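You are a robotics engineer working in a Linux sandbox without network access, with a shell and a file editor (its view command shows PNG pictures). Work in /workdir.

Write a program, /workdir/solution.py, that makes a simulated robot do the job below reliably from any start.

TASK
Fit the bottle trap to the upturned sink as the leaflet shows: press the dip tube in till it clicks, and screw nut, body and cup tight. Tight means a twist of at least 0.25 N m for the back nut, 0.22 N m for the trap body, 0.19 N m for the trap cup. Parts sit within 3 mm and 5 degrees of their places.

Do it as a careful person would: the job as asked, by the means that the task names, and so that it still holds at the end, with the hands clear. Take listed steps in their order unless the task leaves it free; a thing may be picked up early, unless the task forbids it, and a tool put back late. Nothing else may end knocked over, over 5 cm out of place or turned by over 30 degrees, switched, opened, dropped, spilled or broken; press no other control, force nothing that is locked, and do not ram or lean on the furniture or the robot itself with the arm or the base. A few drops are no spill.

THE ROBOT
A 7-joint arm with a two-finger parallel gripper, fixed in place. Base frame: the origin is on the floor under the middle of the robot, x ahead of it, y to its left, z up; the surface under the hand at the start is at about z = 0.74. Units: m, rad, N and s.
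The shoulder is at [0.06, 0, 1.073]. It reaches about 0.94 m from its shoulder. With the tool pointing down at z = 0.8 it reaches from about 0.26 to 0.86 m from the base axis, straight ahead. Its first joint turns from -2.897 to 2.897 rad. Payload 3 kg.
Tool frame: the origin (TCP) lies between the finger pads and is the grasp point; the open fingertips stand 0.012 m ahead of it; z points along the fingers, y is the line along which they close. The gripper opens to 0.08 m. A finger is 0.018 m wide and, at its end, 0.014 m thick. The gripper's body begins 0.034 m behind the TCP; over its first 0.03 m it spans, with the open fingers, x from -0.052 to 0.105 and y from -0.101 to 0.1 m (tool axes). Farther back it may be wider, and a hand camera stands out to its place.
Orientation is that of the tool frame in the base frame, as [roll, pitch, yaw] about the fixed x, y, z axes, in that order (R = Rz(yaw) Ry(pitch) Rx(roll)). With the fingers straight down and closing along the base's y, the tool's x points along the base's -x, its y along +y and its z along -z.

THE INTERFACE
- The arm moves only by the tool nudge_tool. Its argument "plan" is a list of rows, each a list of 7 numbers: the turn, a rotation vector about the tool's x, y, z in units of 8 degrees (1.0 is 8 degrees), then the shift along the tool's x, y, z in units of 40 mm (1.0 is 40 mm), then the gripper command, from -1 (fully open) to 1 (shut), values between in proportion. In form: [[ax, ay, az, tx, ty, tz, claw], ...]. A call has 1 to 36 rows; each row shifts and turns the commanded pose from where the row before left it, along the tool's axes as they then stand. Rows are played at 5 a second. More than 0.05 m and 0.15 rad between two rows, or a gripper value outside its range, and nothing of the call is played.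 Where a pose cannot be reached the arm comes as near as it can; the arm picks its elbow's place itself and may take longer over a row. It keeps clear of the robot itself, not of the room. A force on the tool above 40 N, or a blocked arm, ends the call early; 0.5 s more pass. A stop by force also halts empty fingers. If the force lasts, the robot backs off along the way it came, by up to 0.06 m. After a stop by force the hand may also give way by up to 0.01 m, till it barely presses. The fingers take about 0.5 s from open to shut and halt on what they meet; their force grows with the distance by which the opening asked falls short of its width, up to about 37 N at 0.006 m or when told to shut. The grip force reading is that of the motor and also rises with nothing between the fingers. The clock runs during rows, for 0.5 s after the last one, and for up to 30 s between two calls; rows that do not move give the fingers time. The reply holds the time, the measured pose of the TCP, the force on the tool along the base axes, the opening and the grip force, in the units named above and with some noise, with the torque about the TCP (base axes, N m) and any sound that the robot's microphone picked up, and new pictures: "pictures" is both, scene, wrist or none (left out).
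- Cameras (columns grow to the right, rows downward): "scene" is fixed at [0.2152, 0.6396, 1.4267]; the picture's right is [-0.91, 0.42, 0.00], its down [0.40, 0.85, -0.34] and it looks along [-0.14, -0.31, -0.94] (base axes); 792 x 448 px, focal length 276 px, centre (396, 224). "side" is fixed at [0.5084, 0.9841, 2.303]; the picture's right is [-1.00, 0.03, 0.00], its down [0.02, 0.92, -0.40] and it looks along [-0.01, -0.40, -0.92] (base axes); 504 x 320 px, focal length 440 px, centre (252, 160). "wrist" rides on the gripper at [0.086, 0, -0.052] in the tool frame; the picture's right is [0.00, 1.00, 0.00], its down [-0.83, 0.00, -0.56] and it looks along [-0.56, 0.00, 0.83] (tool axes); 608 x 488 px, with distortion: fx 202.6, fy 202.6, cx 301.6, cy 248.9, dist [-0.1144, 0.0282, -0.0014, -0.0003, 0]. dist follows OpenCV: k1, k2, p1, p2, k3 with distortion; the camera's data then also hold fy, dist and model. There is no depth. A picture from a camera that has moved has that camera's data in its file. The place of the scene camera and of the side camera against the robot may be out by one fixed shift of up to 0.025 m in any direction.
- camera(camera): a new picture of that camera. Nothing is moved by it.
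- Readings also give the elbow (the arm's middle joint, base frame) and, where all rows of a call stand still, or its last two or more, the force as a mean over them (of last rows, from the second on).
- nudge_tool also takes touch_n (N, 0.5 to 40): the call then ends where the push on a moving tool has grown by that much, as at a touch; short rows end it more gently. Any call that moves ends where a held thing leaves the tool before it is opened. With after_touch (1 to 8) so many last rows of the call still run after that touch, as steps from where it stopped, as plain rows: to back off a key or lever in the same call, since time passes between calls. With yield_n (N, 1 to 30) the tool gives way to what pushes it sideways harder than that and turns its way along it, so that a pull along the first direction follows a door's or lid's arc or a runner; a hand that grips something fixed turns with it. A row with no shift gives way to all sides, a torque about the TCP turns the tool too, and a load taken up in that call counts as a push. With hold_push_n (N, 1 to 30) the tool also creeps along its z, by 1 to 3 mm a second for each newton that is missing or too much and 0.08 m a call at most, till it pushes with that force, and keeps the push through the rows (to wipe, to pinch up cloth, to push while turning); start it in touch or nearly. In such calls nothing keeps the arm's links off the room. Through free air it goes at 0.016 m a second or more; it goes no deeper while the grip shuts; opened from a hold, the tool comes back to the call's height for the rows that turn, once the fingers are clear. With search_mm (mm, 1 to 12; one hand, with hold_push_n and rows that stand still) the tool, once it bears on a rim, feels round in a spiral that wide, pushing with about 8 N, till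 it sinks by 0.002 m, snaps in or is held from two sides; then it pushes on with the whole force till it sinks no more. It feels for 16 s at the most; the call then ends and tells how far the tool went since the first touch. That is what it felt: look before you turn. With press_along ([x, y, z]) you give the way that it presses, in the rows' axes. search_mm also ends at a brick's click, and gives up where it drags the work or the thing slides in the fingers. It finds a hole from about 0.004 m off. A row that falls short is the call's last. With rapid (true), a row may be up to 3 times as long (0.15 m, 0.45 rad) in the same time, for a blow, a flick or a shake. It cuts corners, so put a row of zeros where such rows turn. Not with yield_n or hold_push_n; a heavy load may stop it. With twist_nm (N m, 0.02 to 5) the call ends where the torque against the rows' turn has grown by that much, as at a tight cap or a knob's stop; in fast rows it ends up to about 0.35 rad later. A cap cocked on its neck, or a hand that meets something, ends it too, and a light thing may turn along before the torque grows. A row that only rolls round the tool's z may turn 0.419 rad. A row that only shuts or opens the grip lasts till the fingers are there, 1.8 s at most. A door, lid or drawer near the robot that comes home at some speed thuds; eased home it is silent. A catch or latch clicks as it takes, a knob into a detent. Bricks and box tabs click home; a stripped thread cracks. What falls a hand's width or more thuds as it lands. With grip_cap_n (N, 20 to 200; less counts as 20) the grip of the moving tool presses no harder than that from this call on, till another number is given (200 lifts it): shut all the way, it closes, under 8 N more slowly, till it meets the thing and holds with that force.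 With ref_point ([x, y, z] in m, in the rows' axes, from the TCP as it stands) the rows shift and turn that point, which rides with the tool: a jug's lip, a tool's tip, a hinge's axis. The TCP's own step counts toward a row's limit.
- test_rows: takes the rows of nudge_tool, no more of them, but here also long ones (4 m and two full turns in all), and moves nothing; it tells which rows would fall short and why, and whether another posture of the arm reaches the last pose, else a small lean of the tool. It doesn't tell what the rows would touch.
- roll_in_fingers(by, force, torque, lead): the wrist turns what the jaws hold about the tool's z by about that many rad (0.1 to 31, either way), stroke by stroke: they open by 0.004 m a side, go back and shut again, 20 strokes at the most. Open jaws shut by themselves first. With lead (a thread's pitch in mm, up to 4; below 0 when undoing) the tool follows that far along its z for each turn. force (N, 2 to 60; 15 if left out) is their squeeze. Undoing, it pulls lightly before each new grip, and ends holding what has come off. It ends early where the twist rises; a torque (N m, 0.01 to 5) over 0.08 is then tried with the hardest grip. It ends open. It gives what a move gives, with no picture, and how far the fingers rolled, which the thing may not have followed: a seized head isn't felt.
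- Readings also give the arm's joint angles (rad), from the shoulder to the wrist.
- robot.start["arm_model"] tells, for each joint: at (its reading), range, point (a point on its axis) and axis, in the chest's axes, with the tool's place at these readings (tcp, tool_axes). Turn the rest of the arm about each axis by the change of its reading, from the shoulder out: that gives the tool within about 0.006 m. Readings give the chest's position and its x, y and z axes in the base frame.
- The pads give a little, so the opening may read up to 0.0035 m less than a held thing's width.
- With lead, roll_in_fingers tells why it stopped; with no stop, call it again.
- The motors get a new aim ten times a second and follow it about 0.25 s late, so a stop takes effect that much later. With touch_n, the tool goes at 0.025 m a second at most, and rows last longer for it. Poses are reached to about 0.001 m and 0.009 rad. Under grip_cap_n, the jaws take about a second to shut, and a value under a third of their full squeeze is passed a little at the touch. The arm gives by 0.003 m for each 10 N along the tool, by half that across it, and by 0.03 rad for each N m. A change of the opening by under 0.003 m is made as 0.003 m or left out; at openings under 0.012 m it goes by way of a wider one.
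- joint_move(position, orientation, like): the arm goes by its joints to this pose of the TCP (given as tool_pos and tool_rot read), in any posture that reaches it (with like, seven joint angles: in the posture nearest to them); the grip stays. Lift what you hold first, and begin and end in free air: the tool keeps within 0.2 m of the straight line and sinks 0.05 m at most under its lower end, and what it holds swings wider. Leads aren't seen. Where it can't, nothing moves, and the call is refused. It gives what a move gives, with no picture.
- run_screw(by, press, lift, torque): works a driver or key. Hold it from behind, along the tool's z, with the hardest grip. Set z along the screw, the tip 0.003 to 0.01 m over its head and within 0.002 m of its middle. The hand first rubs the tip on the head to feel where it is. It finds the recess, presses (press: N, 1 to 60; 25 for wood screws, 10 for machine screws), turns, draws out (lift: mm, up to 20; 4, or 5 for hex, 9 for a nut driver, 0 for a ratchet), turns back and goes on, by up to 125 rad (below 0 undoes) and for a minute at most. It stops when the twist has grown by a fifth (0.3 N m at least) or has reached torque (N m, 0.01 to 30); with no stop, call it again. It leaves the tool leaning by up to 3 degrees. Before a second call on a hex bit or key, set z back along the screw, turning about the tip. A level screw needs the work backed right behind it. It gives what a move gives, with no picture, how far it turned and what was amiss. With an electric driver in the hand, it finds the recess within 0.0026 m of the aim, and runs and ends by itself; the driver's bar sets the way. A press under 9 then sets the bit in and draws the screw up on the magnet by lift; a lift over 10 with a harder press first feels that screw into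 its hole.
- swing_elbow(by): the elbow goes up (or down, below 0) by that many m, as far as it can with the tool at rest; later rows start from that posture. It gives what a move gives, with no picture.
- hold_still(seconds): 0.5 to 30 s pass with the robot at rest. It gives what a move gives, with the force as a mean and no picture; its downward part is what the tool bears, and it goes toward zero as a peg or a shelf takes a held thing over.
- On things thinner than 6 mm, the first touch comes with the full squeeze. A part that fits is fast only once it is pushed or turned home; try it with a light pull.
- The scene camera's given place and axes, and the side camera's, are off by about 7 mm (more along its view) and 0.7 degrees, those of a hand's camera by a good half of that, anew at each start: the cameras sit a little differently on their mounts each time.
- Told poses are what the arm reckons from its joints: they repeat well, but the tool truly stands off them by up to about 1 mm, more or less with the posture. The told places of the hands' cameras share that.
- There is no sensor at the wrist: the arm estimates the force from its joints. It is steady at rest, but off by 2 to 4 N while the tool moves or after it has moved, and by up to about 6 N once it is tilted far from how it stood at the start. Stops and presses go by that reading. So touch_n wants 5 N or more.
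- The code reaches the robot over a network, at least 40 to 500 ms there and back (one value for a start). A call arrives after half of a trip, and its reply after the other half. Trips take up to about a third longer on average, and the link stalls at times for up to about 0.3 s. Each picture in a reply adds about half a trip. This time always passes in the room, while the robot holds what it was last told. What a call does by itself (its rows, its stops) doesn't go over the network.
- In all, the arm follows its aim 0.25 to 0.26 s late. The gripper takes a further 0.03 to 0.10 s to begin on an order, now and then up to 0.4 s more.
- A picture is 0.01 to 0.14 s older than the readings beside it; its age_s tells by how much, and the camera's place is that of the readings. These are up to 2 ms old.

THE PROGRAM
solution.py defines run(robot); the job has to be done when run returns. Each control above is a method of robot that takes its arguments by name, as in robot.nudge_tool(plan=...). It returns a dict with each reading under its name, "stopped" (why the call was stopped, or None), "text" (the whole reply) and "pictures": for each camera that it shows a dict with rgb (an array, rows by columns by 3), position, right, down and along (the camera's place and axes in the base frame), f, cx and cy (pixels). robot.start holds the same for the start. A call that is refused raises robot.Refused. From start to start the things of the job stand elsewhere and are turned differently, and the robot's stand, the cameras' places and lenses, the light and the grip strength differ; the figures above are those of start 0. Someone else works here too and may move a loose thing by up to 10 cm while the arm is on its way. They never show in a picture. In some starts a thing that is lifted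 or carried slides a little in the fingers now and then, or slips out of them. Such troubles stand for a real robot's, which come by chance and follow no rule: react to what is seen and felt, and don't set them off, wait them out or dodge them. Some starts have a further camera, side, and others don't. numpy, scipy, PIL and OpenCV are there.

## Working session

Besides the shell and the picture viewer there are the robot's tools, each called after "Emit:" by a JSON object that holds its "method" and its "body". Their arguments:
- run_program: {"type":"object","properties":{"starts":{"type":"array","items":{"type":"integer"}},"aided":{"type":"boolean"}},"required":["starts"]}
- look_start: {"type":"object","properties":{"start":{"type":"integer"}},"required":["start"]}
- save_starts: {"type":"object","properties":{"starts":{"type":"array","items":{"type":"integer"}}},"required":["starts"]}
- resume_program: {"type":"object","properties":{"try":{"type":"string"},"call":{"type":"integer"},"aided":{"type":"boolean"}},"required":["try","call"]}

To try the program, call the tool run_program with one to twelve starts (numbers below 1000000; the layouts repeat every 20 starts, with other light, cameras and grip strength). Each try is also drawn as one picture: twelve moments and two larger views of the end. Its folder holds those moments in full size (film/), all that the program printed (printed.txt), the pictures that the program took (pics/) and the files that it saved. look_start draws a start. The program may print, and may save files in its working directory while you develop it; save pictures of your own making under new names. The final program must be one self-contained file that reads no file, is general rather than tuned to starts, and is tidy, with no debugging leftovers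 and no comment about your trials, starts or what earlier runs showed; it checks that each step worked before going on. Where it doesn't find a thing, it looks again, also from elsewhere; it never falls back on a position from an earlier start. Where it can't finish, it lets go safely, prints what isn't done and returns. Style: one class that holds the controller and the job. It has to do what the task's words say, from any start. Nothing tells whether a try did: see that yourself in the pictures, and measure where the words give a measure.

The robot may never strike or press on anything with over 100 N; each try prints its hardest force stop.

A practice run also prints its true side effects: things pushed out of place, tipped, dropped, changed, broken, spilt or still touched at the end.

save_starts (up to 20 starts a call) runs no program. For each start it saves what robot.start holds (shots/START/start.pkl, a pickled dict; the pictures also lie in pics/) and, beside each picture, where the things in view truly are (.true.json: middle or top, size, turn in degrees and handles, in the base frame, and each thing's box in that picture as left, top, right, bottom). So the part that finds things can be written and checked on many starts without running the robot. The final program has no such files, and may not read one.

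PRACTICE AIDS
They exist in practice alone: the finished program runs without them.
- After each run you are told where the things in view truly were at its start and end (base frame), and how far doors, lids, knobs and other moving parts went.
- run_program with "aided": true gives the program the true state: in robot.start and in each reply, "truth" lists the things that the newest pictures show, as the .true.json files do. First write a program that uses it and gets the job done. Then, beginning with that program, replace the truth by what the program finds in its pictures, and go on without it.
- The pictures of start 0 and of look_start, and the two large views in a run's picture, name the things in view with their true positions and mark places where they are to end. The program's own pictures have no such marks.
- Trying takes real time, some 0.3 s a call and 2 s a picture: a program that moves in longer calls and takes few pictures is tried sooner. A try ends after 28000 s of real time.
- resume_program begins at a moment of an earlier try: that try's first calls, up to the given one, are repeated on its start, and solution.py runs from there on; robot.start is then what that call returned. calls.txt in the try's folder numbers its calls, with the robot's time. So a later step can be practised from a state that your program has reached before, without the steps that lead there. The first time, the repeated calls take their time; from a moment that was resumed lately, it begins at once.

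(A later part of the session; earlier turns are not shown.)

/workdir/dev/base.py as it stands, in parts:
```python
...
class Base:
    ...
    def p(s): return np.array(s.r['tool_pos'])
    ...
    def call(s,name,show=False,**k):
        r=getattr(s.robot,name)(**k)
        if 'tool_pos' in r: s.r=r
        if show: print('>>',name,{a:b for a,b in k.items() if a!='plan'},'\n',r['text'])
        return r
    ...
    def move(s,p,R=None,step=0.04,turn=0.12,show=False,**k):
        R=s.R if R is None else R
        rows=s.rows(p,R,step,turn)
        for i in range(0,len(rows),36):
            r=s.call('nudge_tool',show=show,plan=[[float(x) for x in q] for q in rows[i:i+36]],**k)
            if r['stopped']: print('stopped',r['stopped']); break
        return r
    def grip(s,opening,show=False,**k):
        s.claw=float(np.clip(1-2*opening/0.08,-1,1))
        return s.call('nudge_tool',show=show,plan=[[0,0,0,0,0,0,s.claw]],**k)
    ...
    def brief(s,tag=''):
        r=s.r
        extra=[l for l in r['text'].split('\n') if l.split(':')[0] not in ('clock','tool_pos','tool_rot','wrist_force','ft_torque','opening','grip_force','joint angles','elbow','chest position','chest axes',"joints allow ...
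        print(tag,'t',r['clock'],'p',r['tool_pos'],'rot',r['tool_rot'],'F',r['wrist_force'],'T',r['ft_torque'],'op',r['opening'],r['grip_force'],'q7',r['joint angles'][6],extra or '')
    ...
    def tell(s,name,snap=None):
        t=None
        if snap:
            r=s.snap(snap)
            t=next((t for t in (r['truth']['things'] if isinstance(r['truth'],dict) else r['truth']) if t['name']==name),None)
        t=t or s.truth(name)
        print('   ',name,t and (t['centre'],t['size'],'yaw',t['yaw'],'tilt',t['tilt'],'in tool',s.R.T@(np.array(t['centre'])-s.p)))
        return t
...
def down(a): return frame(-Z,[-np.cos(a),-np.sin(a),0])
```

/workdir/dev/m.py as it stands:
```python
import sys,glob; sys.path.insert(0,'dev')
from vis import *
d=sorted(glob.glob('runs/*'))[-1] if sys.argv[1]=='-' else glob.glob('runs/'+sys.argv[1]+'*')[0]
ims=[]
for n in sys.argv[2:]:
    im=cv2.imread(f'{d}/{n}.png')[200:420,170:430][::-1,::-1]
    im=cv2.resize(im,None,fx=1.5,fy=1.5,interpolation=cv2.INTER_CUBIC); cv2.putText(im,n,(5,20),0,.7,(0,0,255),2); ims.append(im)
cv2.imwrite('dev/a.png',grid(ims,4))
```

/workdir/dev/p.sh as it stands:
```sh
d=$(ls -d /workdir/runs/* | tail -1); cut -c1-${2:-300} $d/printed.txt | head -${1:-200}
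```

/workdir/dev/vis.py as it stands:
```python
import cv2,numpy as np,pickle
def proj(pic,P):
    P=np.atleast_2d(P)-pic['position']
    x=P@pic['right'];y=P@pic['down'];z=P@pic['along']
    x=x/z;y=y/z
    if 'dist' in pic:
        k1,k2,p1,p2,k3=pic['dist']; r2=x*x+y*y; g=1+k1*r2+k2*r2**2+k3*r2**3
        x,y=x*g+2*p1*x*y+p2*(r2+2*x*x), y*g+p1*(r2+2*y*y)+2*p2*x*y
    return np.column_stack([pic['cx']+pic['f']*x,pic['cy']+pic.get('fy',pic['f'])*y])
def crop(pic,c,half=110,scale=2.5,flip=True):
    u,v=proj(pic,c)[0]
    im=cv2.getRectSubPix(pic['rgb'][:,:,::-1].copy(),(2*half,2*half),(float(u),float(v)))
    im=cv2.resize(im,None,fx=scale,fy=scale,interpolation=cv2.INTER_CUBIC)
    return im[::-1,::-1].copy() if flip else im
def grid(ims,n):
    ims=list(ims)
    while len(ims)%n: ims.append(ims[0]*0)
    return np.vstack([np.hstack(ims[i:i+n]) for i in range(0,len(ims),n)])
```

Emit:
{"method": "run_program", "body": {"starts": [13], "aided": true}}

```text
start 13: the program ran to its end; ended at 20 s after 23 calls; force stops 0; side effects: none; picture: runs/009_start13/film.png
truly, at the start (base frame, m): upturned steel sink middle [0.441, 0.226, 0.807], turned -72.0 degrees; rubber seal middle [0.265, 0.466, 0.762], turned -38.0 degrees; plastic washer middle [0.179, 0.534, 0.762], turned -38.0 degrees; stepped gasket middle [0.155, 0.464, 0.757], turned 29.0 degrees; back nut middle [0.346, 0.503, 0.759], turned 29.0 degrees; trap body middle [0.7, 0.087, 0.777], turned -141.0 degrees; dip tube middle [0.61, 0.051, 0.765], turned -96.0 degrees; trap cup middle [0.855, 0.025, 0.778], turned -68.0 degrees; parts board middle [0.213, 0.488, 0.75], turned -38.0 degrees
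truly, at the end (base frame, m): upturned steel sink middle [0.441, 0.226, 0.807], turned -72.0 degrees; rubber seal middle [0.442, 0.226, 0.865], turned -39.0 degrees; plastic washer middle [0.179, 0.534, 0.762], turned -38.0 degrees; stepped gasket middle [0.155, 0.464, 0.757], turned 29.0 degrees; back nut middle [0.346, 0.503, 0.759], turned 29.0 degrees; trap body middle [0.7, 0.087, 0.777], turned -141.0 degrees; dip tube middle [0.61, 0.051, 0.765], turned -96.0 degrees; trap cup middle [0.855, 0.025, 0.778], turned -68.0 degrees; parts board middle [0.704, 0.039, 0.761], turned -45.0 degrees; leaflet middle [0.675, 0.516, 0.873], turned -40.0 degrees; parts board middle [0.213, 0.488, 0.75], turned -38.0 degrees
    rubber seal ([0.265, 0.466, 0.762], [0.058, 0.058, 0.005], 'yaw', -38.0, 'tilt', 0, 'in tool', array([-0.    , -0.0003,  0.0498]))
grip t 7.6 p [0.2647, 0.4661, 0.7667] rot [3.14, 0.005, 2.484] F [-1.0, 0.3, 0.9] T [-0.01, 0.0, -0.01] op 0.0445 1.3 q7 1.806 ['mean force: [-0.72, 0.08, 1.13]']
over t 12.6 p [0.4408, 0.2266, 0.8914] rot [-3.141, 0.0, 2.479] F [-1.1, 1.0, 1.7] T [-0.03, -0.01, -0.09] op 0.0445 1.0 q7 1.19 
    rubber seal ([0.441, 0.226, 0.887], [0.058, 0.058, 0.005], 'yaw', -39.0, 'tilt', 0, 'in tool', array([-0.0005, -0.0003,  0.0044]))
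on t 14.3 p [0.4407, 0.227, 0.886] rot [-3.141, 0.0, 2.479] F [0.0, 1.0, 0.9] T [-0.03, 0.2, 0.03] op 0.0445 0.8 q7 1.185 
    rubber seal ([0.441, 0.226, 0.882], [0.058, 0.058, 0.005], 'yaw', -39.0, 'tilt', 0, 'in tool', array([-0.0009, -0.0006,  0.004 ]))
open t 15.6 p [0.4419, 0.2272, 0.8856] rot [3.141, 0.0, 2.473] F [-0.3, 0.8, 0.3] T [-0.14, 0.13, 0.04] op 0.0502 0.4 q7 1.189 ['mean force: [-0.25, 0.82, 0.56]']
    rubber seal ([0.441, 0.227, 0.876], [0.058, 0.058, 0.005], 'yaw', -38.0, 'tilt', 1, 'in tool', array([ 0.0006, -0.0007,  0.0096]))
open t 17.0 p [0.4415, 0.2268, 0.8856] rot [-3.14, 0.0, 2.472] F [-1.9, -0.7, 0.1] T [-0.12, 0.17, 0.04] op 0.0547 0.8 q7 1.19 ['mean force: [-1.07, 0.08, -0.06]']
    rubber seal ([0.442, 0.227, 0.867], [0.058, 0.058, 0.005], 'yaw', -39.0, 'tilt', 16, 'in tool', array([-0.0003,  0.0005,  0.0186]))
open t 17.8 p [0.4416, 0.2269, 0.8857] rot [3.141, 0.0, 2.472] F [-0.9, 0.8, -0.4] T [-0.1, 0.07, 0.05] op 0.0576 0.0 q7 1.19 ['mean force: [-1.05, 0.43, -0.2]']
    rubber seal ([0.442, 0.226, 0.865], [0.058, 0.058, 0.005], 'yaw', -39.0, 'tilt', 19, 'in tool', array([-0.0009, -0.0005,  0.0207]))
open t 18.8 p [0.4415, 0.2269, 0.8857] rot [-3.14, 0.0, 2.472] F [-0.8, 0.8, -0.3] T [-0.09, 0.09, 0.03] op 0.0618 0.1 q7 1.19 ['mean force: [-0.82, 0.76, -0.3]']
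    rubber seal ([0.442, 0.226, 0.865], [0.058, 0.058, 0.005], 'yaw', -39.0, 'tilt', 19, 'in tool', array([-0.001 , -0.0004,  0.0207]))
    rubber seal ([0.442, 0.226, 0.865], [0.058, 0.058, 0.005], 'yaw', -39.0, 'tilt', 19, 'in tool', array([-0.0008,  0.001 ,  0.0393]))
```

```bash
cd /workdir; sh dev/p.sh 6 400; python3 dev/m.py - ro rn r50 r54 r58 r62 r2
```

```text
    rubber seal ([0.265, 0.466, 0.762], [0.058, 0.058, 0.005], 'yaw', -38.0, 'tilt', 0, 'in tool', array([-0.    , -0.0003,  0.0498]))
grip t 7.6 p [0.2647, 0.4661, 0.7667] rot [3.14, 0.005, 2.484] F [-1.0, 0.3, 0.9] T [-0.01, 0.0, -0.01] op 0.0445 1.3 q7 1.806 ['mean force: [-0.72, 0.08, 1.13]']
over t 12.6 p [0.4408, 0.2266, 0.8914] rot [-3.141, 0.0, 2.479] F [-1.1, 1.0, 1.7] T [-0.03, -0.01, -0.09] op 0.0445 1.0 q7 1.19 
    rubber seal ([0.441, 0.226, 0.887], [0.058, 0.058, 0.005], 'yaw', -39.0, 'tilt', 0, 'in tool', array([-0.0005, -0.0003,  0.0044]))
on t 14.3 p [0.4407, 0.227, 0.886] rot [-3.141, 0.0, 2.479] F [0.0, 1.0, 0.9] T [-0.03, 0.2, 0.03] op 0.0445 0.8 q7 1.185 
    rubber seal ([0.441, 0.226, 0.882], [0.058, 0.058, 0.005], 'yaw', -39.0, 'tilt', 0, 'in tool', array([-0.0009, -0.0006,  0.004 ]))
```

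View /workdir/dev/a.png

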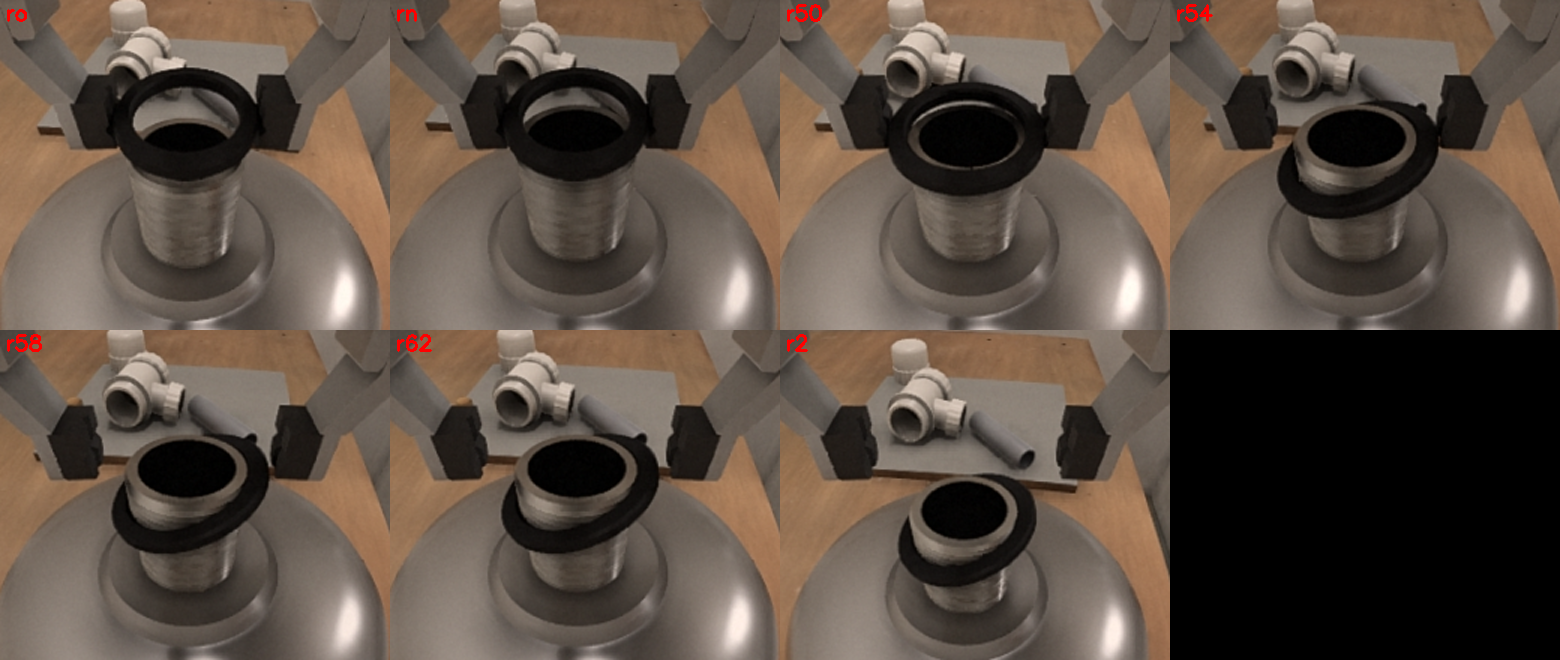

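```bash
cd /workdir; cat runs/009_start13/calls.txt | tr '\n' ';'; cat > dev/e8.py <<'EOF'
def run(robot):
    b=Base(robot); b.claw=1-2*0.044/0.08; name='rubber seal'
    sink=np.array([0.441,0.2263,0.874]); R=down(np.radians(-38))
    for i,z in enumerate((0.006,0.002,-0.002,-0.008,-0.016)):
        b.move(sink+[0,0,z],R,step=0.001,touch_n=5); b.brief('on'); b.tell(name,'r%d'%i)
    b.grip(0.062); b.brief('open'); b.tell(name,'r5')
    b.move(sink+[0,0,0.02],R); b.grip(0.046)
    b.move(sink+[0,0,-0.026],R,step=0.002,touch_n=5); b.brief('push'); b.tell(name,'r6')
    b.move(sink+[0,0,0.02],R); b.tell(name,'r7')
EOF
cat dev/base.py dev/e8.py > solution.py
```

```text
1 1.4 s nudge_tool;2 3.1 s nudge_tool;3 4.3 s nudge_tool;4 5.0 s nudge_tool;5 5.0 s camera;6 6.6 s nudge_tool;7 7.6 s nudge_tool;8 9.7 s nudge_tool;9 11.9 s nudge_tool;10 12.6 s nudge_tool;11 12.7 s camera;12 14.3 s nudge_tool;13 14.3 s camera;14 15.6 s nudge_tool;15 15.6 s camera;16 17.0 s nudge_tool;17 17.0 s camera;18 17.8 s nudge_tool;19 17.8 s camera;20 18.8 s nudge_tool;21 18.9 s camera;22 19.7 s nudge_tool;23 19.7 s camera;
```

Emit:
{"method": "resume_program", "body": {"try": "009_start13", "call": 12, "aided": true}}

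```text
start 13: the program ran to its end; ended at 26 s after 18 calls; force stops 0; side effects: none; picture: runs/010_start13/film.png
truly, at the start (base frame, m): upturned steel sink middle [0.441, 0.226, 0.807], turned -72.0 degrees; rubber seal middle [0.265, 0.466, 0.762], turned -38.0 degrees; plastic washer middle [0.179, 0.534, 0.762], turned -38.0 degrees; stepped gasket middle [0.155, 0.464, 0.757], turned 29.0 degrees; back nut middle [0.346, 0.503, 0.759], turned 29.0 degrees; trap body middle [0.7, 0.087, 0.777], turned -141.0 degrees; dip tube middle [0.61, 0.051, 0.765], turned -96.0 degrees; trap cup middle [0.855, 0.025, 0.778], turned -68.0 degrees; parts board middle [0.213, 0.488, 0.75], turned -38.0 degrees
truly, at the end (base frame, m): upturned steel sink middle [0.441, 0.226, 0.807], turned -72.0 degrees; rubber seal middle [0.441, 0.226, 0.863], turned -41.0 degrees; plastic washer middle [0.179, 0.534, 0.762], turned -38.0 degrees; stepped gasket middle [0.155, 0.464, 0.757], turned 29.0 degrees; back nut middle [0.346, 0.503, 0.759], turned 29.0 degrees; trap body middle [0.7, 0.087, 0.777], turned -141.0 degrees; dip tube middle [0.61, 0.051, 0.765], turned -96.0 degrees; trap cup middle [0.855, 0.025, 0.778], turned -68.0 degrees; parts board middle [0.704, 0.039, 0.761], turned -45.0 degrees; leaflet middle [0.675, 0.516, 0.873], turned -40.0 degrees; parts board middle [0.213, 0.488, 0.75], turned -38.0 degrees
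.478] F [-0.5, 0.7, 1.0] T [0.03, 0.1, 0.05] op 0.0445 1.5 q7 1.175 ["stopped in row 3: the force on the tool changed by as much as was asked; the commanded pose now lies on the row's line, as far along as the tool got"]
    rubber seal ([0.441, 0.225, 0.877], [0.058, 0.058, 0.005], 'yaw', -39.0, 'tilt', 0, 'in tool', array([-0.0004, -0.001 ,  0.0028]))
stopped stopped in row 3: the force on the tool changed by as much as was asked; the commanded pose now lies on the row's line, as far along as the tool got
on t 20.1 p [0.4413, 0.226, 0.8798] rot [-3.141, 0.0, 2.478] F [-1.0, 0.5, 0.8] T [0.05, 0.05, 0.05] op 0.0445 1.8 q7 1.175 ["stopped in row 3: the force on the tool changed by as much as was asked; the commanded pose now lies on the row's line, as far along as the tool got"]
    rubber seal ([0.441, 0.225, 0.876], [0.058, 0.058, 0.005], 'yaw', -39.0, 'tilt', 0, 'in tool', array([-0.0004, -0.001 ,  0.0038]))
stopped stopped in row 3: the force on the tool changed by as much as was asked; the commanded pose now lies on the row's line, as far along as the tool got
on t 21.5 p [0.4413, 0.2259, 0.8799] rot [-3.141, 0.0, 2.478] F [-1.6, 0.4, 1.6] T [0.04, 0.02, 0.02] op 0.0445 1.1 q7 1.175 ["stopped in row 3: the force on the tool changed by as much as was asked; the commanded pose now lies on the row's line, as far along as the tool got"]
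    rubber seal ([0.441, 0.225, 0.876], [0.058, 0.058, 0.005], 'yaw', -39.0, 'tilt', 0, 'in tool', array([-0.0003, -0.0009,  0.0039]))
open t 22.3 p [0.4413, 0.2259, 0.8798] rot [-3.141, 0.0, 2.478] F [-1.2, 0.7, 0.5] T [0.03, 0.03, 0.01] op 0.0624 0.1 q7 1.175 ['mean force: [-1.22, 0.72, 0.52]']
    rubber seal ([0.44, 0.225, 0.868], [0.058, 0.058, 0.005], 'yaw', -40.0, 'tilt', 21, 'in tool', array([ 0.0005, -0.0015,  0.0118]))
stopped stopped in row 4: the force on the tool changed by as much as was asked; the commanded pose now lies on the row's line, as far along as the tool got
push t 25.5 p [0.4414, 0.2268, 0.8897] rot [-3.141, 0.0, 2.478] F [0.5, 0.7, 0.0] T [-0.03, 0.05, -0.05] op 0.0464 0.2 q7 1.189 ["stopped in row 4: the force on the tool changed by as much as was asked; the commanded pose now lies on the row's line, as far along as the tool got"]
    rubber seal ([0.441, 0.226, 0.863], [0.058, 0.058, 0.005], 'yaw', -41.0, 'tilt', 17, 'in tool', array([-0.0002, -0.0009,  0.0267]))
    rubber seal ([0.441, 0.226, 0.863], [0.058, 0.058, 0.005], 'yaw', -41.0, 'tilt', 17, 'in tool', array([0.0004, 0.0004, 0.0313]))
```

```bash
cd /workdir; python3 dev/m.py - r0 r1 r2 r3 r4 r5 r6 r7
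```

```text
(no output)
```

View /workdir/dev/a.png

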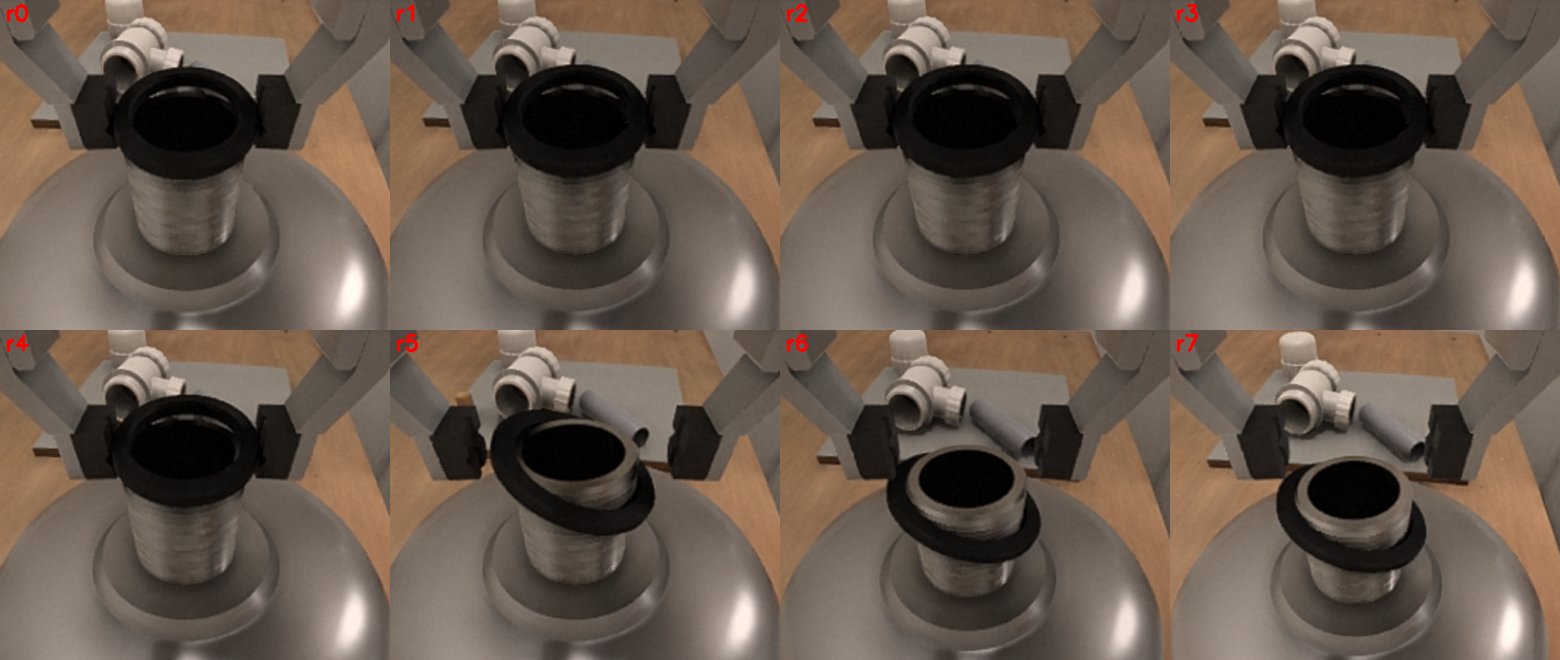

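```bash
cd /workdir; tail -2 runs/010_start13/calls.txt; cat >> dev/base.py <<'EOF'
def fetch(b,name,c,z,R,o,over,hi=0.93):
    c=np.array(c)
    b.move([b.p[0],b.p[1],hi]); b.move([c[0],c[1],hi],R); b.move([c[0],c[1],z+0.05]); b.grip(0.076)
    t=b.tell(name); c[:2]=t['centre'][:2]
    b.move([c[0],c[1],z],R,step=0.01); b.grip(o); b.brief('grip')
    b.move([c[0],c[1],hi],R,step=0.02); b.move([over[0],over[1],hi],R); b.move(over,R); b.brief('over'); return b.tell(name,name[0]+'o')
EOF
cat > dev/e9.py <<'EOF'
def run(robot):
    b=Base(robot); b.claw=1-2*0.046/0.08; name='rubber seal'
    sink=np.array([0.441,0.2263,0.874]); R=down(np.radians(-38))
    for i,z in enumerate((0.005,-0.005,-0.015,-0.027)):
        b.move(sink+[0,0,z],R,step=0.001); b.brief('on'); b.tell(name,'r%d'%i)
    b.move(sink+[0,0,0.02],R); b.tell(name,'r7')
    name='plastic washer';R=down(np.radians(-38+90))
    fetch(b,name,[0.179,0.534,0.762],0.7685,R,0.05,sink+[0,0,0.017])
    b.move(sink+[0,0,-0.028],R,step=0.002,touch_n=5); b.brief('on'); b.grip(0.065); b.move(sink+[0,0,0.03],R); b.tell(name,'p2')
    name='back nut'; R=down(np.radians(29+30))
    fetch(b,name,[0.346,0.503,0.759],0.7655,R,0.0,sink+[0,0,0.017])
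    b.move(sink+[0,0,-0.028],R,step=0.001,touch_n=5); b.brief('on'); b.tell(name,'n1')
    a0=np.radians(29+30+60); z=b.p[2]; pitch=0.0023
    a=np.radians(59)
    for i in range(20):
        b.grip(0.07); b.move([sink[0],sink[1],z],down(a0),turn=0.14); b.grip(0)
        k=14; d=2*np.pi/3/k
        r=b.call('nudge_tool',plan=[[0,0,d/np.radians(8),0,0,pitch*d/2/np.pi/0.04,1]]*k,twist_nm=0.2,hold_push_n=4); b.brief('turn'); z=b.p[2]
        if r['stopped']: break
    b.tell(name); b.tell('upturned steel sink')
    b.call('nudge_tool',plan=[[0,0,0,0,0,0,1]]*10,hold_push_n=18); b.brief('press')
    for i in range(8):
        b.call('nudge_tool',plan=[[0,0,0.025/np.radians(8),0,0,0,1]]*2+[[0,0,0,0,0,0,1]]*3,hold_push_n=18); b.brief('step'); b.tell(name)
        if abs(b.r['ft_torque'][2])>0.6: break
    b.tell('upturned steel sink')
    b.grip(0.07); b.brief('open'); b.move(b.p+[0,0,0.05]);b.tell(name,'n2')
EOF
cat dev/base.py dev/e9.py > solution.py
```

```text
29 26.3 s nudge_tool
30 26.4 s camera
```

Emit:
{"method": "resume_program", "body": {"try": "010_start13", "call": 30, "aided": true}}

```text
start 13: the program ran to its end; ended at 121 s after 69 calls; force stops 0; side effects: none; picture: runs/011_start13/film.png
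truly, at the start (base frame, m): upturned steel sink middle [0.441, 0.226, 0.807], turned -72.0 degrees; rubber seal middle [0.265, 0.466, 0.762], turned -38.0 degrees; plastic washer middle [0.179, 0.534, 0.762], turned -38.0 degrees; stepped gasket middle [0.155, 0.464, 0.757], turned 29.0 degrees; back nut middle [0.346, 0.503, 0.759], turned 29.0 degrees; trap body middle [0.7, 0.087, 0.777], turned -141.0 degrees; dip tube middle [0.61, 0.051, 0.765], turned -96.0 degrees; trap cup middle [0.855, 0.025, 0.778], turned -68.0 degrees; parts board middle [0.213, 0.488, 0.75], turned -38.0 degrees
truly, at the end (base frame, m): upturned steel sink middle [0.441, 0.226, 0.807], turned -72.0 degrees; rubber seal middle [0.441, 0.227, 0.83], turned -42.0 degrees; plastic washer middle [0.441, 0.228, 0.835], turned -40.0 degrees; stepped gasket middle [0.155, 0.464, 0.757], turned 29.0 degrees; back nut middle [0.441, 0.226, 0.852], turned 178.0 degrees; trap body middle [0.7, 0.087, 0.777], turned -141.0 degrees; dip tube middle [0.61, 0.051, 0.765], turned -96.0 degrees; trap cup middle [0.855, 0.025, 0.778], turned -68.0 degrees; parts board middle [0.704, 0.039, 0.761], turned -45.0 degrees; leaflet middle [0.675, 0.516, 0.873], turned -40.0 degrees; parts board middle [0.213, 0.488, 0.75], turned -38.0 degrees
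.376] F [-3.2, -0.2, 19.7] T [-0.1, 0.12, 0.07] op 0.055 27.2 q7 -0.258 ['mean force: [-2.77, -0.04, 18.12]']
    back nut ([0.441, 0.226, 0.852], [0.056, 0.059, 0.014], 'yaw', -166.0, 'tilt', 0, 'in tool', array([ 0.0015, -0.0001,  0.0024]))
step t 110.8 p [0.442, 0.2271, 0.8544] rot [3.14, 0.005, -2.426] F [-3.1, 0.0, 17.6] T [-0.08, -0.08, 0.02] op 0.055 27.6 q7 -0.209 ['mean force: [-3.22, 0.02, 17.94]']
    back nut ([0.441, 0.226, 0.852], [0.056, 0.059, 0.014], 'yaw', -168.0, 'tilt', 0, 'in tool', array([ 0.0015, -0.0002,  0.0024]))
step t 112.4 p [0.4421, 0.2271, 0.8543] rot [3.14, 0.005, -2.478] F [-1.9, 1.0, 17.8] T [-0.26, 0.05, 0.03] op 0.055 26.9 q7 -0.157 ['mean force: [-2.12, 0.83, 18.37]']
    back nut ([0.441, 0.226, 0.852], [0.056, 0.059, 0.014], 'yaw', -171.0, 'tilt', 0, 'in tool', array([ 0.0016, -0.0002,  0.0023]))
step t 114.0 p [0.4421, 0.227, 0.8543] rot [3.14, 0.004, -2.525] F [-3.1, -0.6, 17.4] T [-0.15, -0.09, 0.0] op 0.055 27.1 q7 -0.112 ['mean force: [-2.99, -0.66, 17.54]']
    back nut ([0.441, 0.226, 0.852], [0.056, 0.059, 0.014], 'yaw', -174.0, 'tilt', 0, 'in tool', array([ 0.0015, -0.0002,  0.0023]))
step t 115.7 p [0.4422, 0.227, 0.8543] rot [3.14, 0.004, -2.573] F [-3.7, -0.1, 17.6] T [-0.27, -0.15, 0.04] op 0.055 26.9 q7 -0.065 ['mean force: [-3.82, -0.17, 17.76]']
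    back nut ([0.441, 0.226, 0.852], [0.056, 0.059, 0.014], 'yaw', -177.0, 'tilt', 0, 'in tool', array([ 0.0016, -0.0002,  0.0023]))
step t 117.3 p [0.4422, 0.227, 0.8543] rot [3.14, 0.002, -2.625] F [-3.4, 0.1, 17.1] T [-0.34, -0.14, 0.02] op 0.055 27.0 q7 -0.012 ['mean force: [-3.34, 0.17, 17.28]']
    back nut ([0.441, 0.226, 0.852], [0.056, 0.059, 0.014], 'yaw', -180.0, 'tilt', 0, 'in tool', array([ 0.0015, -0.0003,  0.0023]))
step t 118.9 p [0.4422, 0.2269, 0.8542] rot [3.14, 0.003, -2.67] F [-2.6, -0.1, 17.7] T [-0.28, -0.04, -0.01] op 0.055 27.3 q7 0.031 ['mean force: [-2.59, -0.07, 17.69]']
    back nut ([0.441, 0.226, 0.852], [0.056, 0.059, 0.014], 'yaw', 178.0, 'tilt', 0, 'in tool', array([ 0.0015, -0.0003,  0.0022]))
    upturned steel sink ([0.441, 0.226, 0.807], [0.26, 0.26, 0.134], 'yaw', -72.0, 'tilt', 0, 'in tool', array([ 0.0016, -0.0003,  0.0472]))
open t 120.4 p [0.4421, 0.2269, 0.8541] rot [-3.141, 0.004, -2.672] F [0.1, 0.5, -0.1] T [-0.07, -0.02, -0.05] op 0.0698 0.0 q7 0.035 ['mean force: [0.1, 0.56, 0.34]']
    back nut ([0.441, 0.226, 0.852], [0.056, 0.059, 0.014], 'yaw', 178.0, 'tilt', 0, 'in tool', array([-0.0002, -0.0003,  0.0446]))
```

```bash
cd /workdir; sh dev/p.sh 42 220; python3 dev/m.py - r0 r1 r3 r7 p2 bo n1 n2
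```

```text
on t 30.2 p [0.4406, 0.2256, 0.8786] rot [-3.142, 0.0, 2.478] F [0.3, 0.2, 1.1] T [0.0, 0.23, 0.05] op 0.0464 0.1 q7 1.176 
    rubber seal ([0.442, 0.227, 0.83], [0.058, 0.058, 0.005], 'yaw', -42.0, 'tilt', 0, 'in tool', array([-0.0002,  0.0019,  0.0486]))
on t 32.8 p [0.4412, 0.2265, 0.8685] rot [-3.142, 0.0, 2.478] F [-0.5, 0.9, 1.3] T [-0.11, 0.03, -0.06] op 0.0464 0.1 q7 1.162 
    rubber seal ([0.442, 0.227, 0.83], [0.058, 0.058, 0.005], 'yaw', -42.0, 'tilt', 0, 'in tool', array([-0.0003,  0.0009,  0.0385]))
on t 35.5 p [0.4413, 0.2267, 0.8591] rot [-3.142, 0.0, 2.478] F [-0.4, 0.5, 0.9] T [-0.04, -0.01, 0.01] op 0.0464 0.1 q7 1.15 
    rubber seal ([0.442, 0.227, 0.83], [0.058, 0.058, 0.005], 'yaw', -42.0, 'tilt', 0, 'in tool', array([-0.0004,  0.0007,  0.0291]))
on t 38.7 p [0.4415, 0.2266, 0.8473] rot [-3.142, 0.0, 2.478] F [-0.3, 0.0, 0.2] T [0.06, 0.08, 0.04] op 0.0464 0.0 q7 1.133 
    rubber seal ([0.442, 0.227, 0.83], [0.058, 0.058, 0.005], 'yaw', -42.0, 'tilt', 0, 'in tool', array([-0.0001,  0.0006,  0.0173]))
    rubber seal ([0.442, 0.227, 0.83], [0.058, 0.058, 0.005], 'yaw', -42.0, 'tilt', 0, 'in tool', array([-0.0003,  0.0011,  0.0645]))
    plastic washer ([0.179, 0.534, 0.762], [0.056, 0.056, 0.004], 'yaw', -38.0, 'tilt', 0, 'in tool', array([ 0.0009, -0.0001,  0.0565]))
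grip t 49.3 p [0.1792, 0.5334, 0.7683] rot [3.142, 0.002, -2.232] F [-0.1, 0.7, 0.3] T [-0.02, 0.08, 0.05] op 0.0554 15.9 q7 0.527 ['mean force: [-0.16, 0.77, 0.29]']
over t 55.1 p [0.4409, 0.2266, 0.8909] rot [3.138, 0.006, -2.231] F [0.0, -0.1, 1.4] T [0.09, 0.13, 0.04] op 0.0554 16.0 q7 -0.389 
    plastic washer ([0.44, 0.227, 0.884], [0.056, 0.056, 0.004], 'yaw', -39.0, 'tilt', 0, 'in tool', array([0.0003, 0.0009, 0.0069]))
on t 60.4 p [0.4411, 0.2277, 0.8459] rot [-3.136, 0.0, -2.237] F [-0.9, 0.3, 1.8] T [-0.06, 0.0, 0.1] op 0.0554 16.1 q7 -0.428 
    plastic washer ([0.441, 0.228, 0.835], [0.056, 0.056, 0.004], 'yaw', -40.0, 'tilt', 0, 'in tool', array([-0.0027,  0.0013,  0.0694]))
    back nut ([0.346, 0.503, 0.759], [0.056, 0.059, 0.014], 'yaw', 29.0, 'tilt', 0, 'in tool', array([-0.0007, -0.0008,  0.0568]))
grip t 72.1 p [0.3455, 0.5033, 0.7653] rot [-3.14, 0.0, -2.115] F [-0.7, 1.1, 0.3] T [-0.12, 0.02, -0.12] op 0.055 26.8 q7 0.017 ['mean force: [-0.64, 1.04, 0.21]']
over t 77.6 p [0.4413, 0.2267, 0.891] rot [3.14, 0.001, -2.112] F [-1.0, 0.1, -0.2] T [0.05, 0.04, 0.06] op 0.055 26.8 q7 -0.504 
    back nut ([0.441, 0.227, 0.885], [0.056, 0.059, 0.014], 'yaw', 29.0, 'tilt', 0, 'in tool', array([-0.0001,  0.0004,  0.006 ]))
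stopped stopped in row 33: the force on the tool changed by as much as was asked; the commanded pose now lies on the row's line, as far along as the tool got
on t 84.8 p [0.441, 0.2263, 0.8594] rot [3.14, 0.0, -2.112] F [-1.0, 0.2, 0.0] T [0.03, 0.04, 0.02] op 0.055 27.0 q7 -0.536 ["stopped in row 33: the force on the tool changed by as much as was asked; the commanded pose n
    back nut ([0.441, 0.226, 0.853], [0.056, 0.059, 0.014], 'yaw', 30.0, 'tilt', 0, 'in tool', array([ 0.0003, -0.0002,  0.0064]))
turn t 93.6 p [0.4411, 0.2264, 0.8589] rot [-3.14, 0.002, 3.119] F [-1.4, 0.3, 4.0] T [-0.02, 0.03, -0.01] op 0.055 27.4 q7 0.52 
turn t 103.3 p [0.4412, 0.2264, 0.8587] rot [3.138, -0.001, -2.279] F [-1.0, 0.3, 0.0] T [-0.08, -0.09, 0.02] op 0.055 27.3 q7 -0.353 ['stopped in row 9: the torque grew by the amount asked; the commanded pose is now the
    back nut ([0.441, 0.226, 0.852], [0.056, 0.059, 0.014], 'yaw', -160.0, 'tilt', 0, 'in tool', array([ 0.0004, -0.0001,  0.0067]))
    upturned steel sink ([0.441, 0.226, 0.807], [0.26, 0.26, 0.134], 'yaw', -72.0, 'tilt', 0, 'in tool', array([ 0.0004, -0.0003,  0.0517]))
press t 106.0 p [0.4418, 0.2272, 0.8545] rot [3.14, 0.003, -2.279] F [-3.1, -1.0, 17.5] T [-0.09, 0.07, 0.07] op 0.055 26.6 q7 -0.353 ['mean force: [-3.89, -1.29, 15.42]']
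step t 107.5 p [0.4419, 0.2272, 0.8545] rot [3.138, 0.005, -2.326] F [-2.9, -0.3, 17.3] T [-0.27, -0.08, 0.13] op 0.055 26.6 q7 -0.311 ['mean force: [-3.16, -0.53, 17.86]']
    back nut ([0.441, 0.226, 0.852], [0.056, 0.059, 0.014], 'yaw', -163.0, 'tilt', 0, 'in tool', array([ 0.0015, -0.0002,  0.0025]))
step t 109.2 p [0.442, 0.2271, 0.8544] rot [-3.142, 0.005, -2.376] F [-3.2, -0.2, 19.7] T [-0.1, 0.12, 0.07] op 0.055 27.2 q7 -0.258 ['mean force: [-2.77, -0.04, 18.12]']
    back nut ([0.441, 0.226, 0.852], [0.056, 0.059, 0.014], 'yaw', -166.0, 'tilt', 0, 'in tool', array([ 0.0015, -0.0001,  0.0024]))
step t 110.8 p [0.442, 0.2271, 0.8544] rot [3.14, 0.005, -2.426] F [-3.1, 0.0, 17.6] T [-0.08, -0.08, 0.02] op 0.055 27.6 q7 -0.209 ['mean force: [-3.22, 0.02, 17.94]']
    back nut ([0.441, 0.226, 0.852], [0.056, 0.059, 0.014], 'yaw', -168.0, 'tilt', 0, 'in tool', array([ 0.0015, -0.0002,  0.0024]))
step t 112.4 p [0.4421, 0.2271, 0.8543] rot [3.14, 0.005, -2.478] F [-1.9, 1.0, 17.8] T [-0.26, 0.05, 0.03] op 0.055 26.9 q7 -0.157 ['mean force: [-2.12, 0.83, 18.37]']
    back nut ([0.441, 0.226, 0.852], [0.056, 0.059, 0.014], 'yaw', -171.0, 'tilt', 0, 'in tool', array([ 0.0016, -0.0002,  0.0023]))
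step t 114.0 p [0.4421, 0.227, 0.8543] rot [3.14, 0.004, -2.525] F [-3.1, -0.6, 17.4] T [-0.15, -0.09, 0.0] op 0.055 27.1 q7 -0.112 ['mean force: [-2.99, -0.66, 17.54]']
    back nut ([0.441, 0.226, 0.852], [0.056, 0.059, 0.014], 'yaw', -174.0, 'tilt', 0, 'in tool', array([ 0.0015, -0.0002,  0.0023]))
step t 115.7 p [0.4422, 0.227, 0.8543] rot [3.14, 0.004, -2.573] F [-3.7, -0.1, 17.6] T [-0.27, -0.15, 0.04] op 0.055 26.9 q7 -0.065 ['mean force: [-3.82, -0.17, 17.76]']
    back nut ([0.441, 0.226, 0.852], [0.056, 0.059, 0.014], 'yaw', -177.0, 'tilt', 0, 'in tool', array([ 0.0016, -0.0002,  0.0023]))
step t 117.3 p [0.4422, 0.227, 0.8543] rot [3.14, 0.002, -2.625] F [-3.4, 0.1, 17.1] T [-0.34, -0.14, 0.02] op 0.055 27.0 q7 -0.012 ['mean force: [-3.34, 0.17, 17.28]']
    back nut ([0.441, 0.226, 0.852], [0.056, 0.059, 0.014], 'yaw', -180.0, 'tilt', 0, 'in tool', array([ 0.0015, -0.0003,  0.0023]))
step t 118.9 p [0.4422, 0.2269, 0.8542] rot [3.14, 0.003, -2.67] F [-2.6, -0.1, 17.7] T [-0.28, -0.04, -0.01] op 0.055 27.3 q7 0.031 ['mean force: [-2.59, -0.07, 17.69]']
```

View /workdir/dev/a.png

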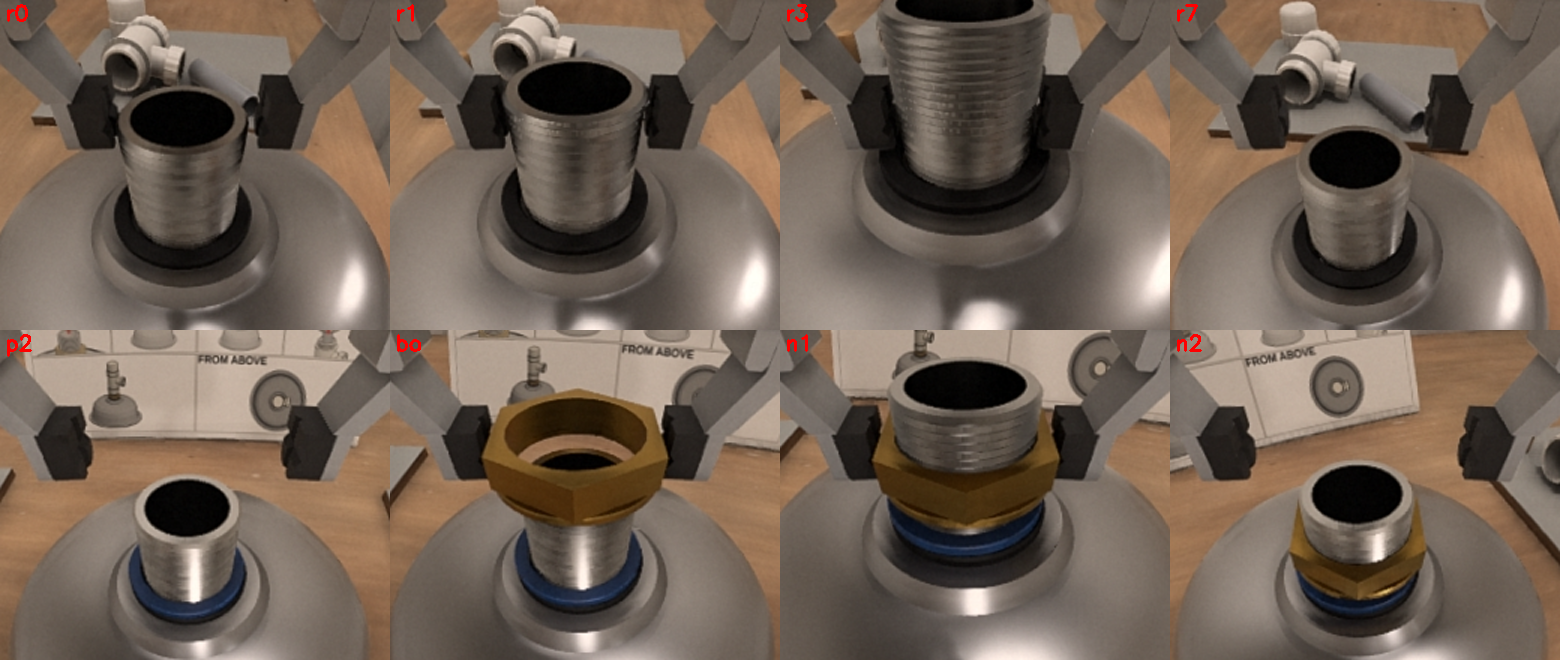

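```bash
cd /workdir; tail -4 runs/011_start13/calls.txt; cat > dev/e10.py <<'EOF'
def run(robot):
    b=Base(robot); name='back nut'
    sink=np.array([0.441,0.2263,0.874]); pitch=0.0023
    a0=np.radians(178+30-120); z=0.858
    for i in range(9):
        b.grip(0.07); b.move([sink[0],sink[1],z],down(a0),turn=0.14); b.grip(0)
        k=14; d=2*np.pi/3/k
        r=b.call('nudge_tool',plan=[[0,0,d/np.radians(8),0,0,pitch*d/2/np.pi/0.04,1]]*k,twist_nm=0.4); z-=pitch/3
        print(i,r['tool_pos'],r['wrist_force'],r['ft_torque'],r['opening'],r['stopped'])
    b.tell(name); b.tell('upturned steel sink')
    done=0
    for j in range(4):
        b.grip(0.07); b.move([sink[0],sink[1],z],down(a0),turn=0.14); b.grip(0); z-=pitch/3
        b.call('nudge_tool',plan=[[0,0,0,0,0,0,1]]*5,hold_push_n=10); b.brief('press')
        for i in range(20):
            r=b.call('nudge_tool',plan=[[0,0,2*np.pi/3/40/np.radians(8),0,0,0,1]]*2+[[0,0,0,0,0,0,1]]*2,hold_push_n=10 if not done else 16)
            s=''
            if abs(r['ft_torque'][2])>0.2 or done:
                done+=1; T={t['name']:t for t in robot.camera(camera='scene')['truth']}; s=(T[name]['yaw'],T[name]['centre'][2],T['upturned steel sink']['yaw'])
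            print(j,i,r['tool_pos'][2],r['tool_rot'][2],r['wrist_force'],r['ft_torque'][2],r['opening'],s,r.get('sound',''),r['stopped'] or '')
            if done>10: break
        if done>10: break
    b.brief()
    b.grip(0.07); b.brief('open'); b.move(b.p+[0,0,0.05]);b.tell(name,'n2')
EOF
cat dev/base.py dev/e10.py > solution.py
```

```text
96 119.0 s camera
97 120.4 s nudge_tool
98 121.4 s nudge_tool
99 121.4 s camera
```

Emit:
{"method": "resume_program", "body": {"try": "011_start13", "call": 97, "aided": true}}

```text
start 13: the program ran to its end; ended at 270 s after 96 calls; force stops 0; side effects: none; picture: runs/012_start13/film.png
truly, at the start (base frame, m): upturned steel sink middle [0.441, 0.226, 0.807], turned -72.0 degrees; rubber seal middle [0.265, 0.466, 0.762], turned -38.0 degrees; plastic washer middle [0.179, 0.534, 0.762], turned -38.0 degrees; stepped gasket middle [0.155, 0.464, 0.757], turned 29.0 degrees; back nut middle [0.346, 0.503, 0.759], turned 29.0 degrees; trap body middle [0.7, 0.087, 0.777], turned -141.0 degrees; dip tube middle [0.61, 0.051, 0.765], turned -96.0 degrees; trap cup middle [0.855, 0.025, 0.778], turned -68.0 degrees; parts board middle [0.213, 0.488, 0.75], turned -38.0 degrees
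truly, at the end (base frame, m): upturned steel sink middle [0.429, 0.227, 0.807], turned -76.0 degrees; rubber seal middle [0.429, 0.227, 0.83], turned -54.0 degrees; plastic washer middle [0.428, 0.227, 0.835], turned -83.0 degrees; stepped gasket middle [0.155, 0.464, 0.757], turned 29.0 degrees; back nut middle [0.429, 0.227, 0.844], turned 1.0 degrees; trap body middle [0.7, 0.087, 0.777], turned -141.0 degrees; dip tube middle [0.61, 0.051, 0.765], turned -96.0 degrees; trap cup middle [0.855, 0.025, 0.778], turned -68.0 degrees; parts board middle [0.704, 0.039, 0.761], turned -45.0 degrees; leaflet middle [0.675, 0.516, 0.873], turned -40.0 degrees; parts board middle [0.213, 0.488, 0.75], turned -38.0 degrees
 11.5] -0.04 0.055   
0 4 0.85 -2.124 [-2.7, -1.3, 8.3] -0.17 0.055   
0 5 0.8499 -2.227 [-3.6, -0.9, 9.7] -0.04 0.055   
0 6 0.8499 -2.335 [-3.5, -1.2, 11.5] -0.08 0.055   
0 7 0.8498 -2.438 [-3.5, -1.7, 11.1] 0.0 0.055   
0 8 0.8497 -2.545 [-4.1, -0.4, 10.3] -0.04 0.055   
0 9 0.8496 -2.65 [-2.7, -0.6, 9.4] -0.08 0.055   
0 10 0.8495 -2.754 [-2.4, -1.4, 8.4] -0.1 0.055   
0 11 0.8495 -2.859 [-3.5, -0.6, 11.5] 0.01 0.055   
0 12 0.8493 -2.962 [-3.9, -2.5, 11.0] -0.02 0.055   
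0 13 0.8493 -3.066 [-3.9, -1.7, 10.7] 0.07 0.055   
0 14 0.8492 3.115 [-4.1, -0.8, 9.6] 0.04 0.055   
0 15 0.8492 3.005 [-3.4, -2.2, 10.2] 0.1 0.055   
0 16 0.8492 2.904 [-2.8, -1.9, 7.7] 0.04 0.055   
0 17 0.8491 2.796 [-4.3, -2.1, 10.4] -0.03 0.055   
0 18 0.8491 2.691 [-3.0, -2.2, 8.6] 0.0 0.055   
0 19 0.8491 2.592 [-3.2, -1.2, 11.4] 0.05 0.055   
press t 245.5 p [0.4408, 0.2268, 0.8473] rot [3.133, -0.005, -1.609] F [-3.6, -1.2, 11.6] T [-0.09, 0.13, -0.16] op 0.055 27.4 q7 -0.949 ['mean force: [-3.11, -0.99, 9.86]']
1 0 0.8472 -1.715 [-2.9, -0.2, 8.6] -0.11 0.055   
1 1 0.8472 -1.822 [-4.0, -0.6, 10.8] -0.05 0.055   
1 2 0.8471 -1.925 [-2.8, -0.2, 8.2] 0.09 0.055   
1 3 0.8461 -2.032 [0.0, 1.6, 9.8] -0.1 0.0547   
1 4 0.846 -2.126 [0.2, 1.0, 9.4] 0.2 0.0547   
1 5 0.8459 -2.227 [1.4, -1.1, 9.2] 0.3 0.055 (31.0, 0.844, -73.0)  
1 6 0.8455 -2.327 [-2.3, -3.3, 15.8] 0.46 0.055 (28.0, 0.844, -73.0)  
1 7 0.8455 -2.421 [-3.2, -3.7, 15.1] 0.78 0.0554 (24.0, 0.844, -73.0)  
1 8 0.8455 -2.522 [-2.4, -2.5, 15.2] 1.06 0.0554 (18.0, 0.844, -73.0)  
1 9 0.8454 -2.627 [-1.9, -4.4, 15.7] 0.77 0.0554 (12.0, 0.844, -73.0)  
1 10 0.8453 -2.736 [-0.9, -3.1, 16.3] 0.85 0.0557 (7.0, 0.844, -73.0)  
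1 11 0.8452 -2.842 [8.5, -1.3, 14.2] 0.68 0.0566 (6.0, 0.844, -73.0)  
1 12 0.8449 -2.953 [14.0, 0.0, 15.0] 0.66 0.057 (5.0, 0.844, -73.0)  
1 13 0.845 -3.079 [16.1, -5.4, 15.0] 0.09 0.0554 (4.0, 0.844, -74.0)  
1 14 0.8455 3.108 [13.1, -7.9, 17.7] 0.33 0.0541 (3.0, 0.844, -75.0)  
1 15 0.8453 3.011 [6.7, -6.5, 15.0] 0.39 0.0538 (1.0, 0.844, -76.0)  
 t 268.0 p [0.4444, 0.2254, 0.8453] rot [3.14, -0.005, 3.011] F [6.7, -6.5, 15.0] T [0.13, 0.34, 0.39] op 0.0538 22.9 q7 0.646 ['mean force: [5.56, -6.65, 17.38]']
open t 269.4 p [0.4445, 0.2253, 0.8452] rot [-3.141, -0.007, 3.014] F [0.2, 1.4, 1.3] T [-0.09, 0.14, -0.05] op 0.0694 0.0 q7 0.641 ['mean force: [0.45, 1.25, 1.64]']
    back nut ([0.429, 0.227, 0.844], [0.056, 0.059, 0.014], 'yaw', 1.0, 'tilt', 0, 'in tool', array([ 0.0108, -0.0009,  0.0456]))
```

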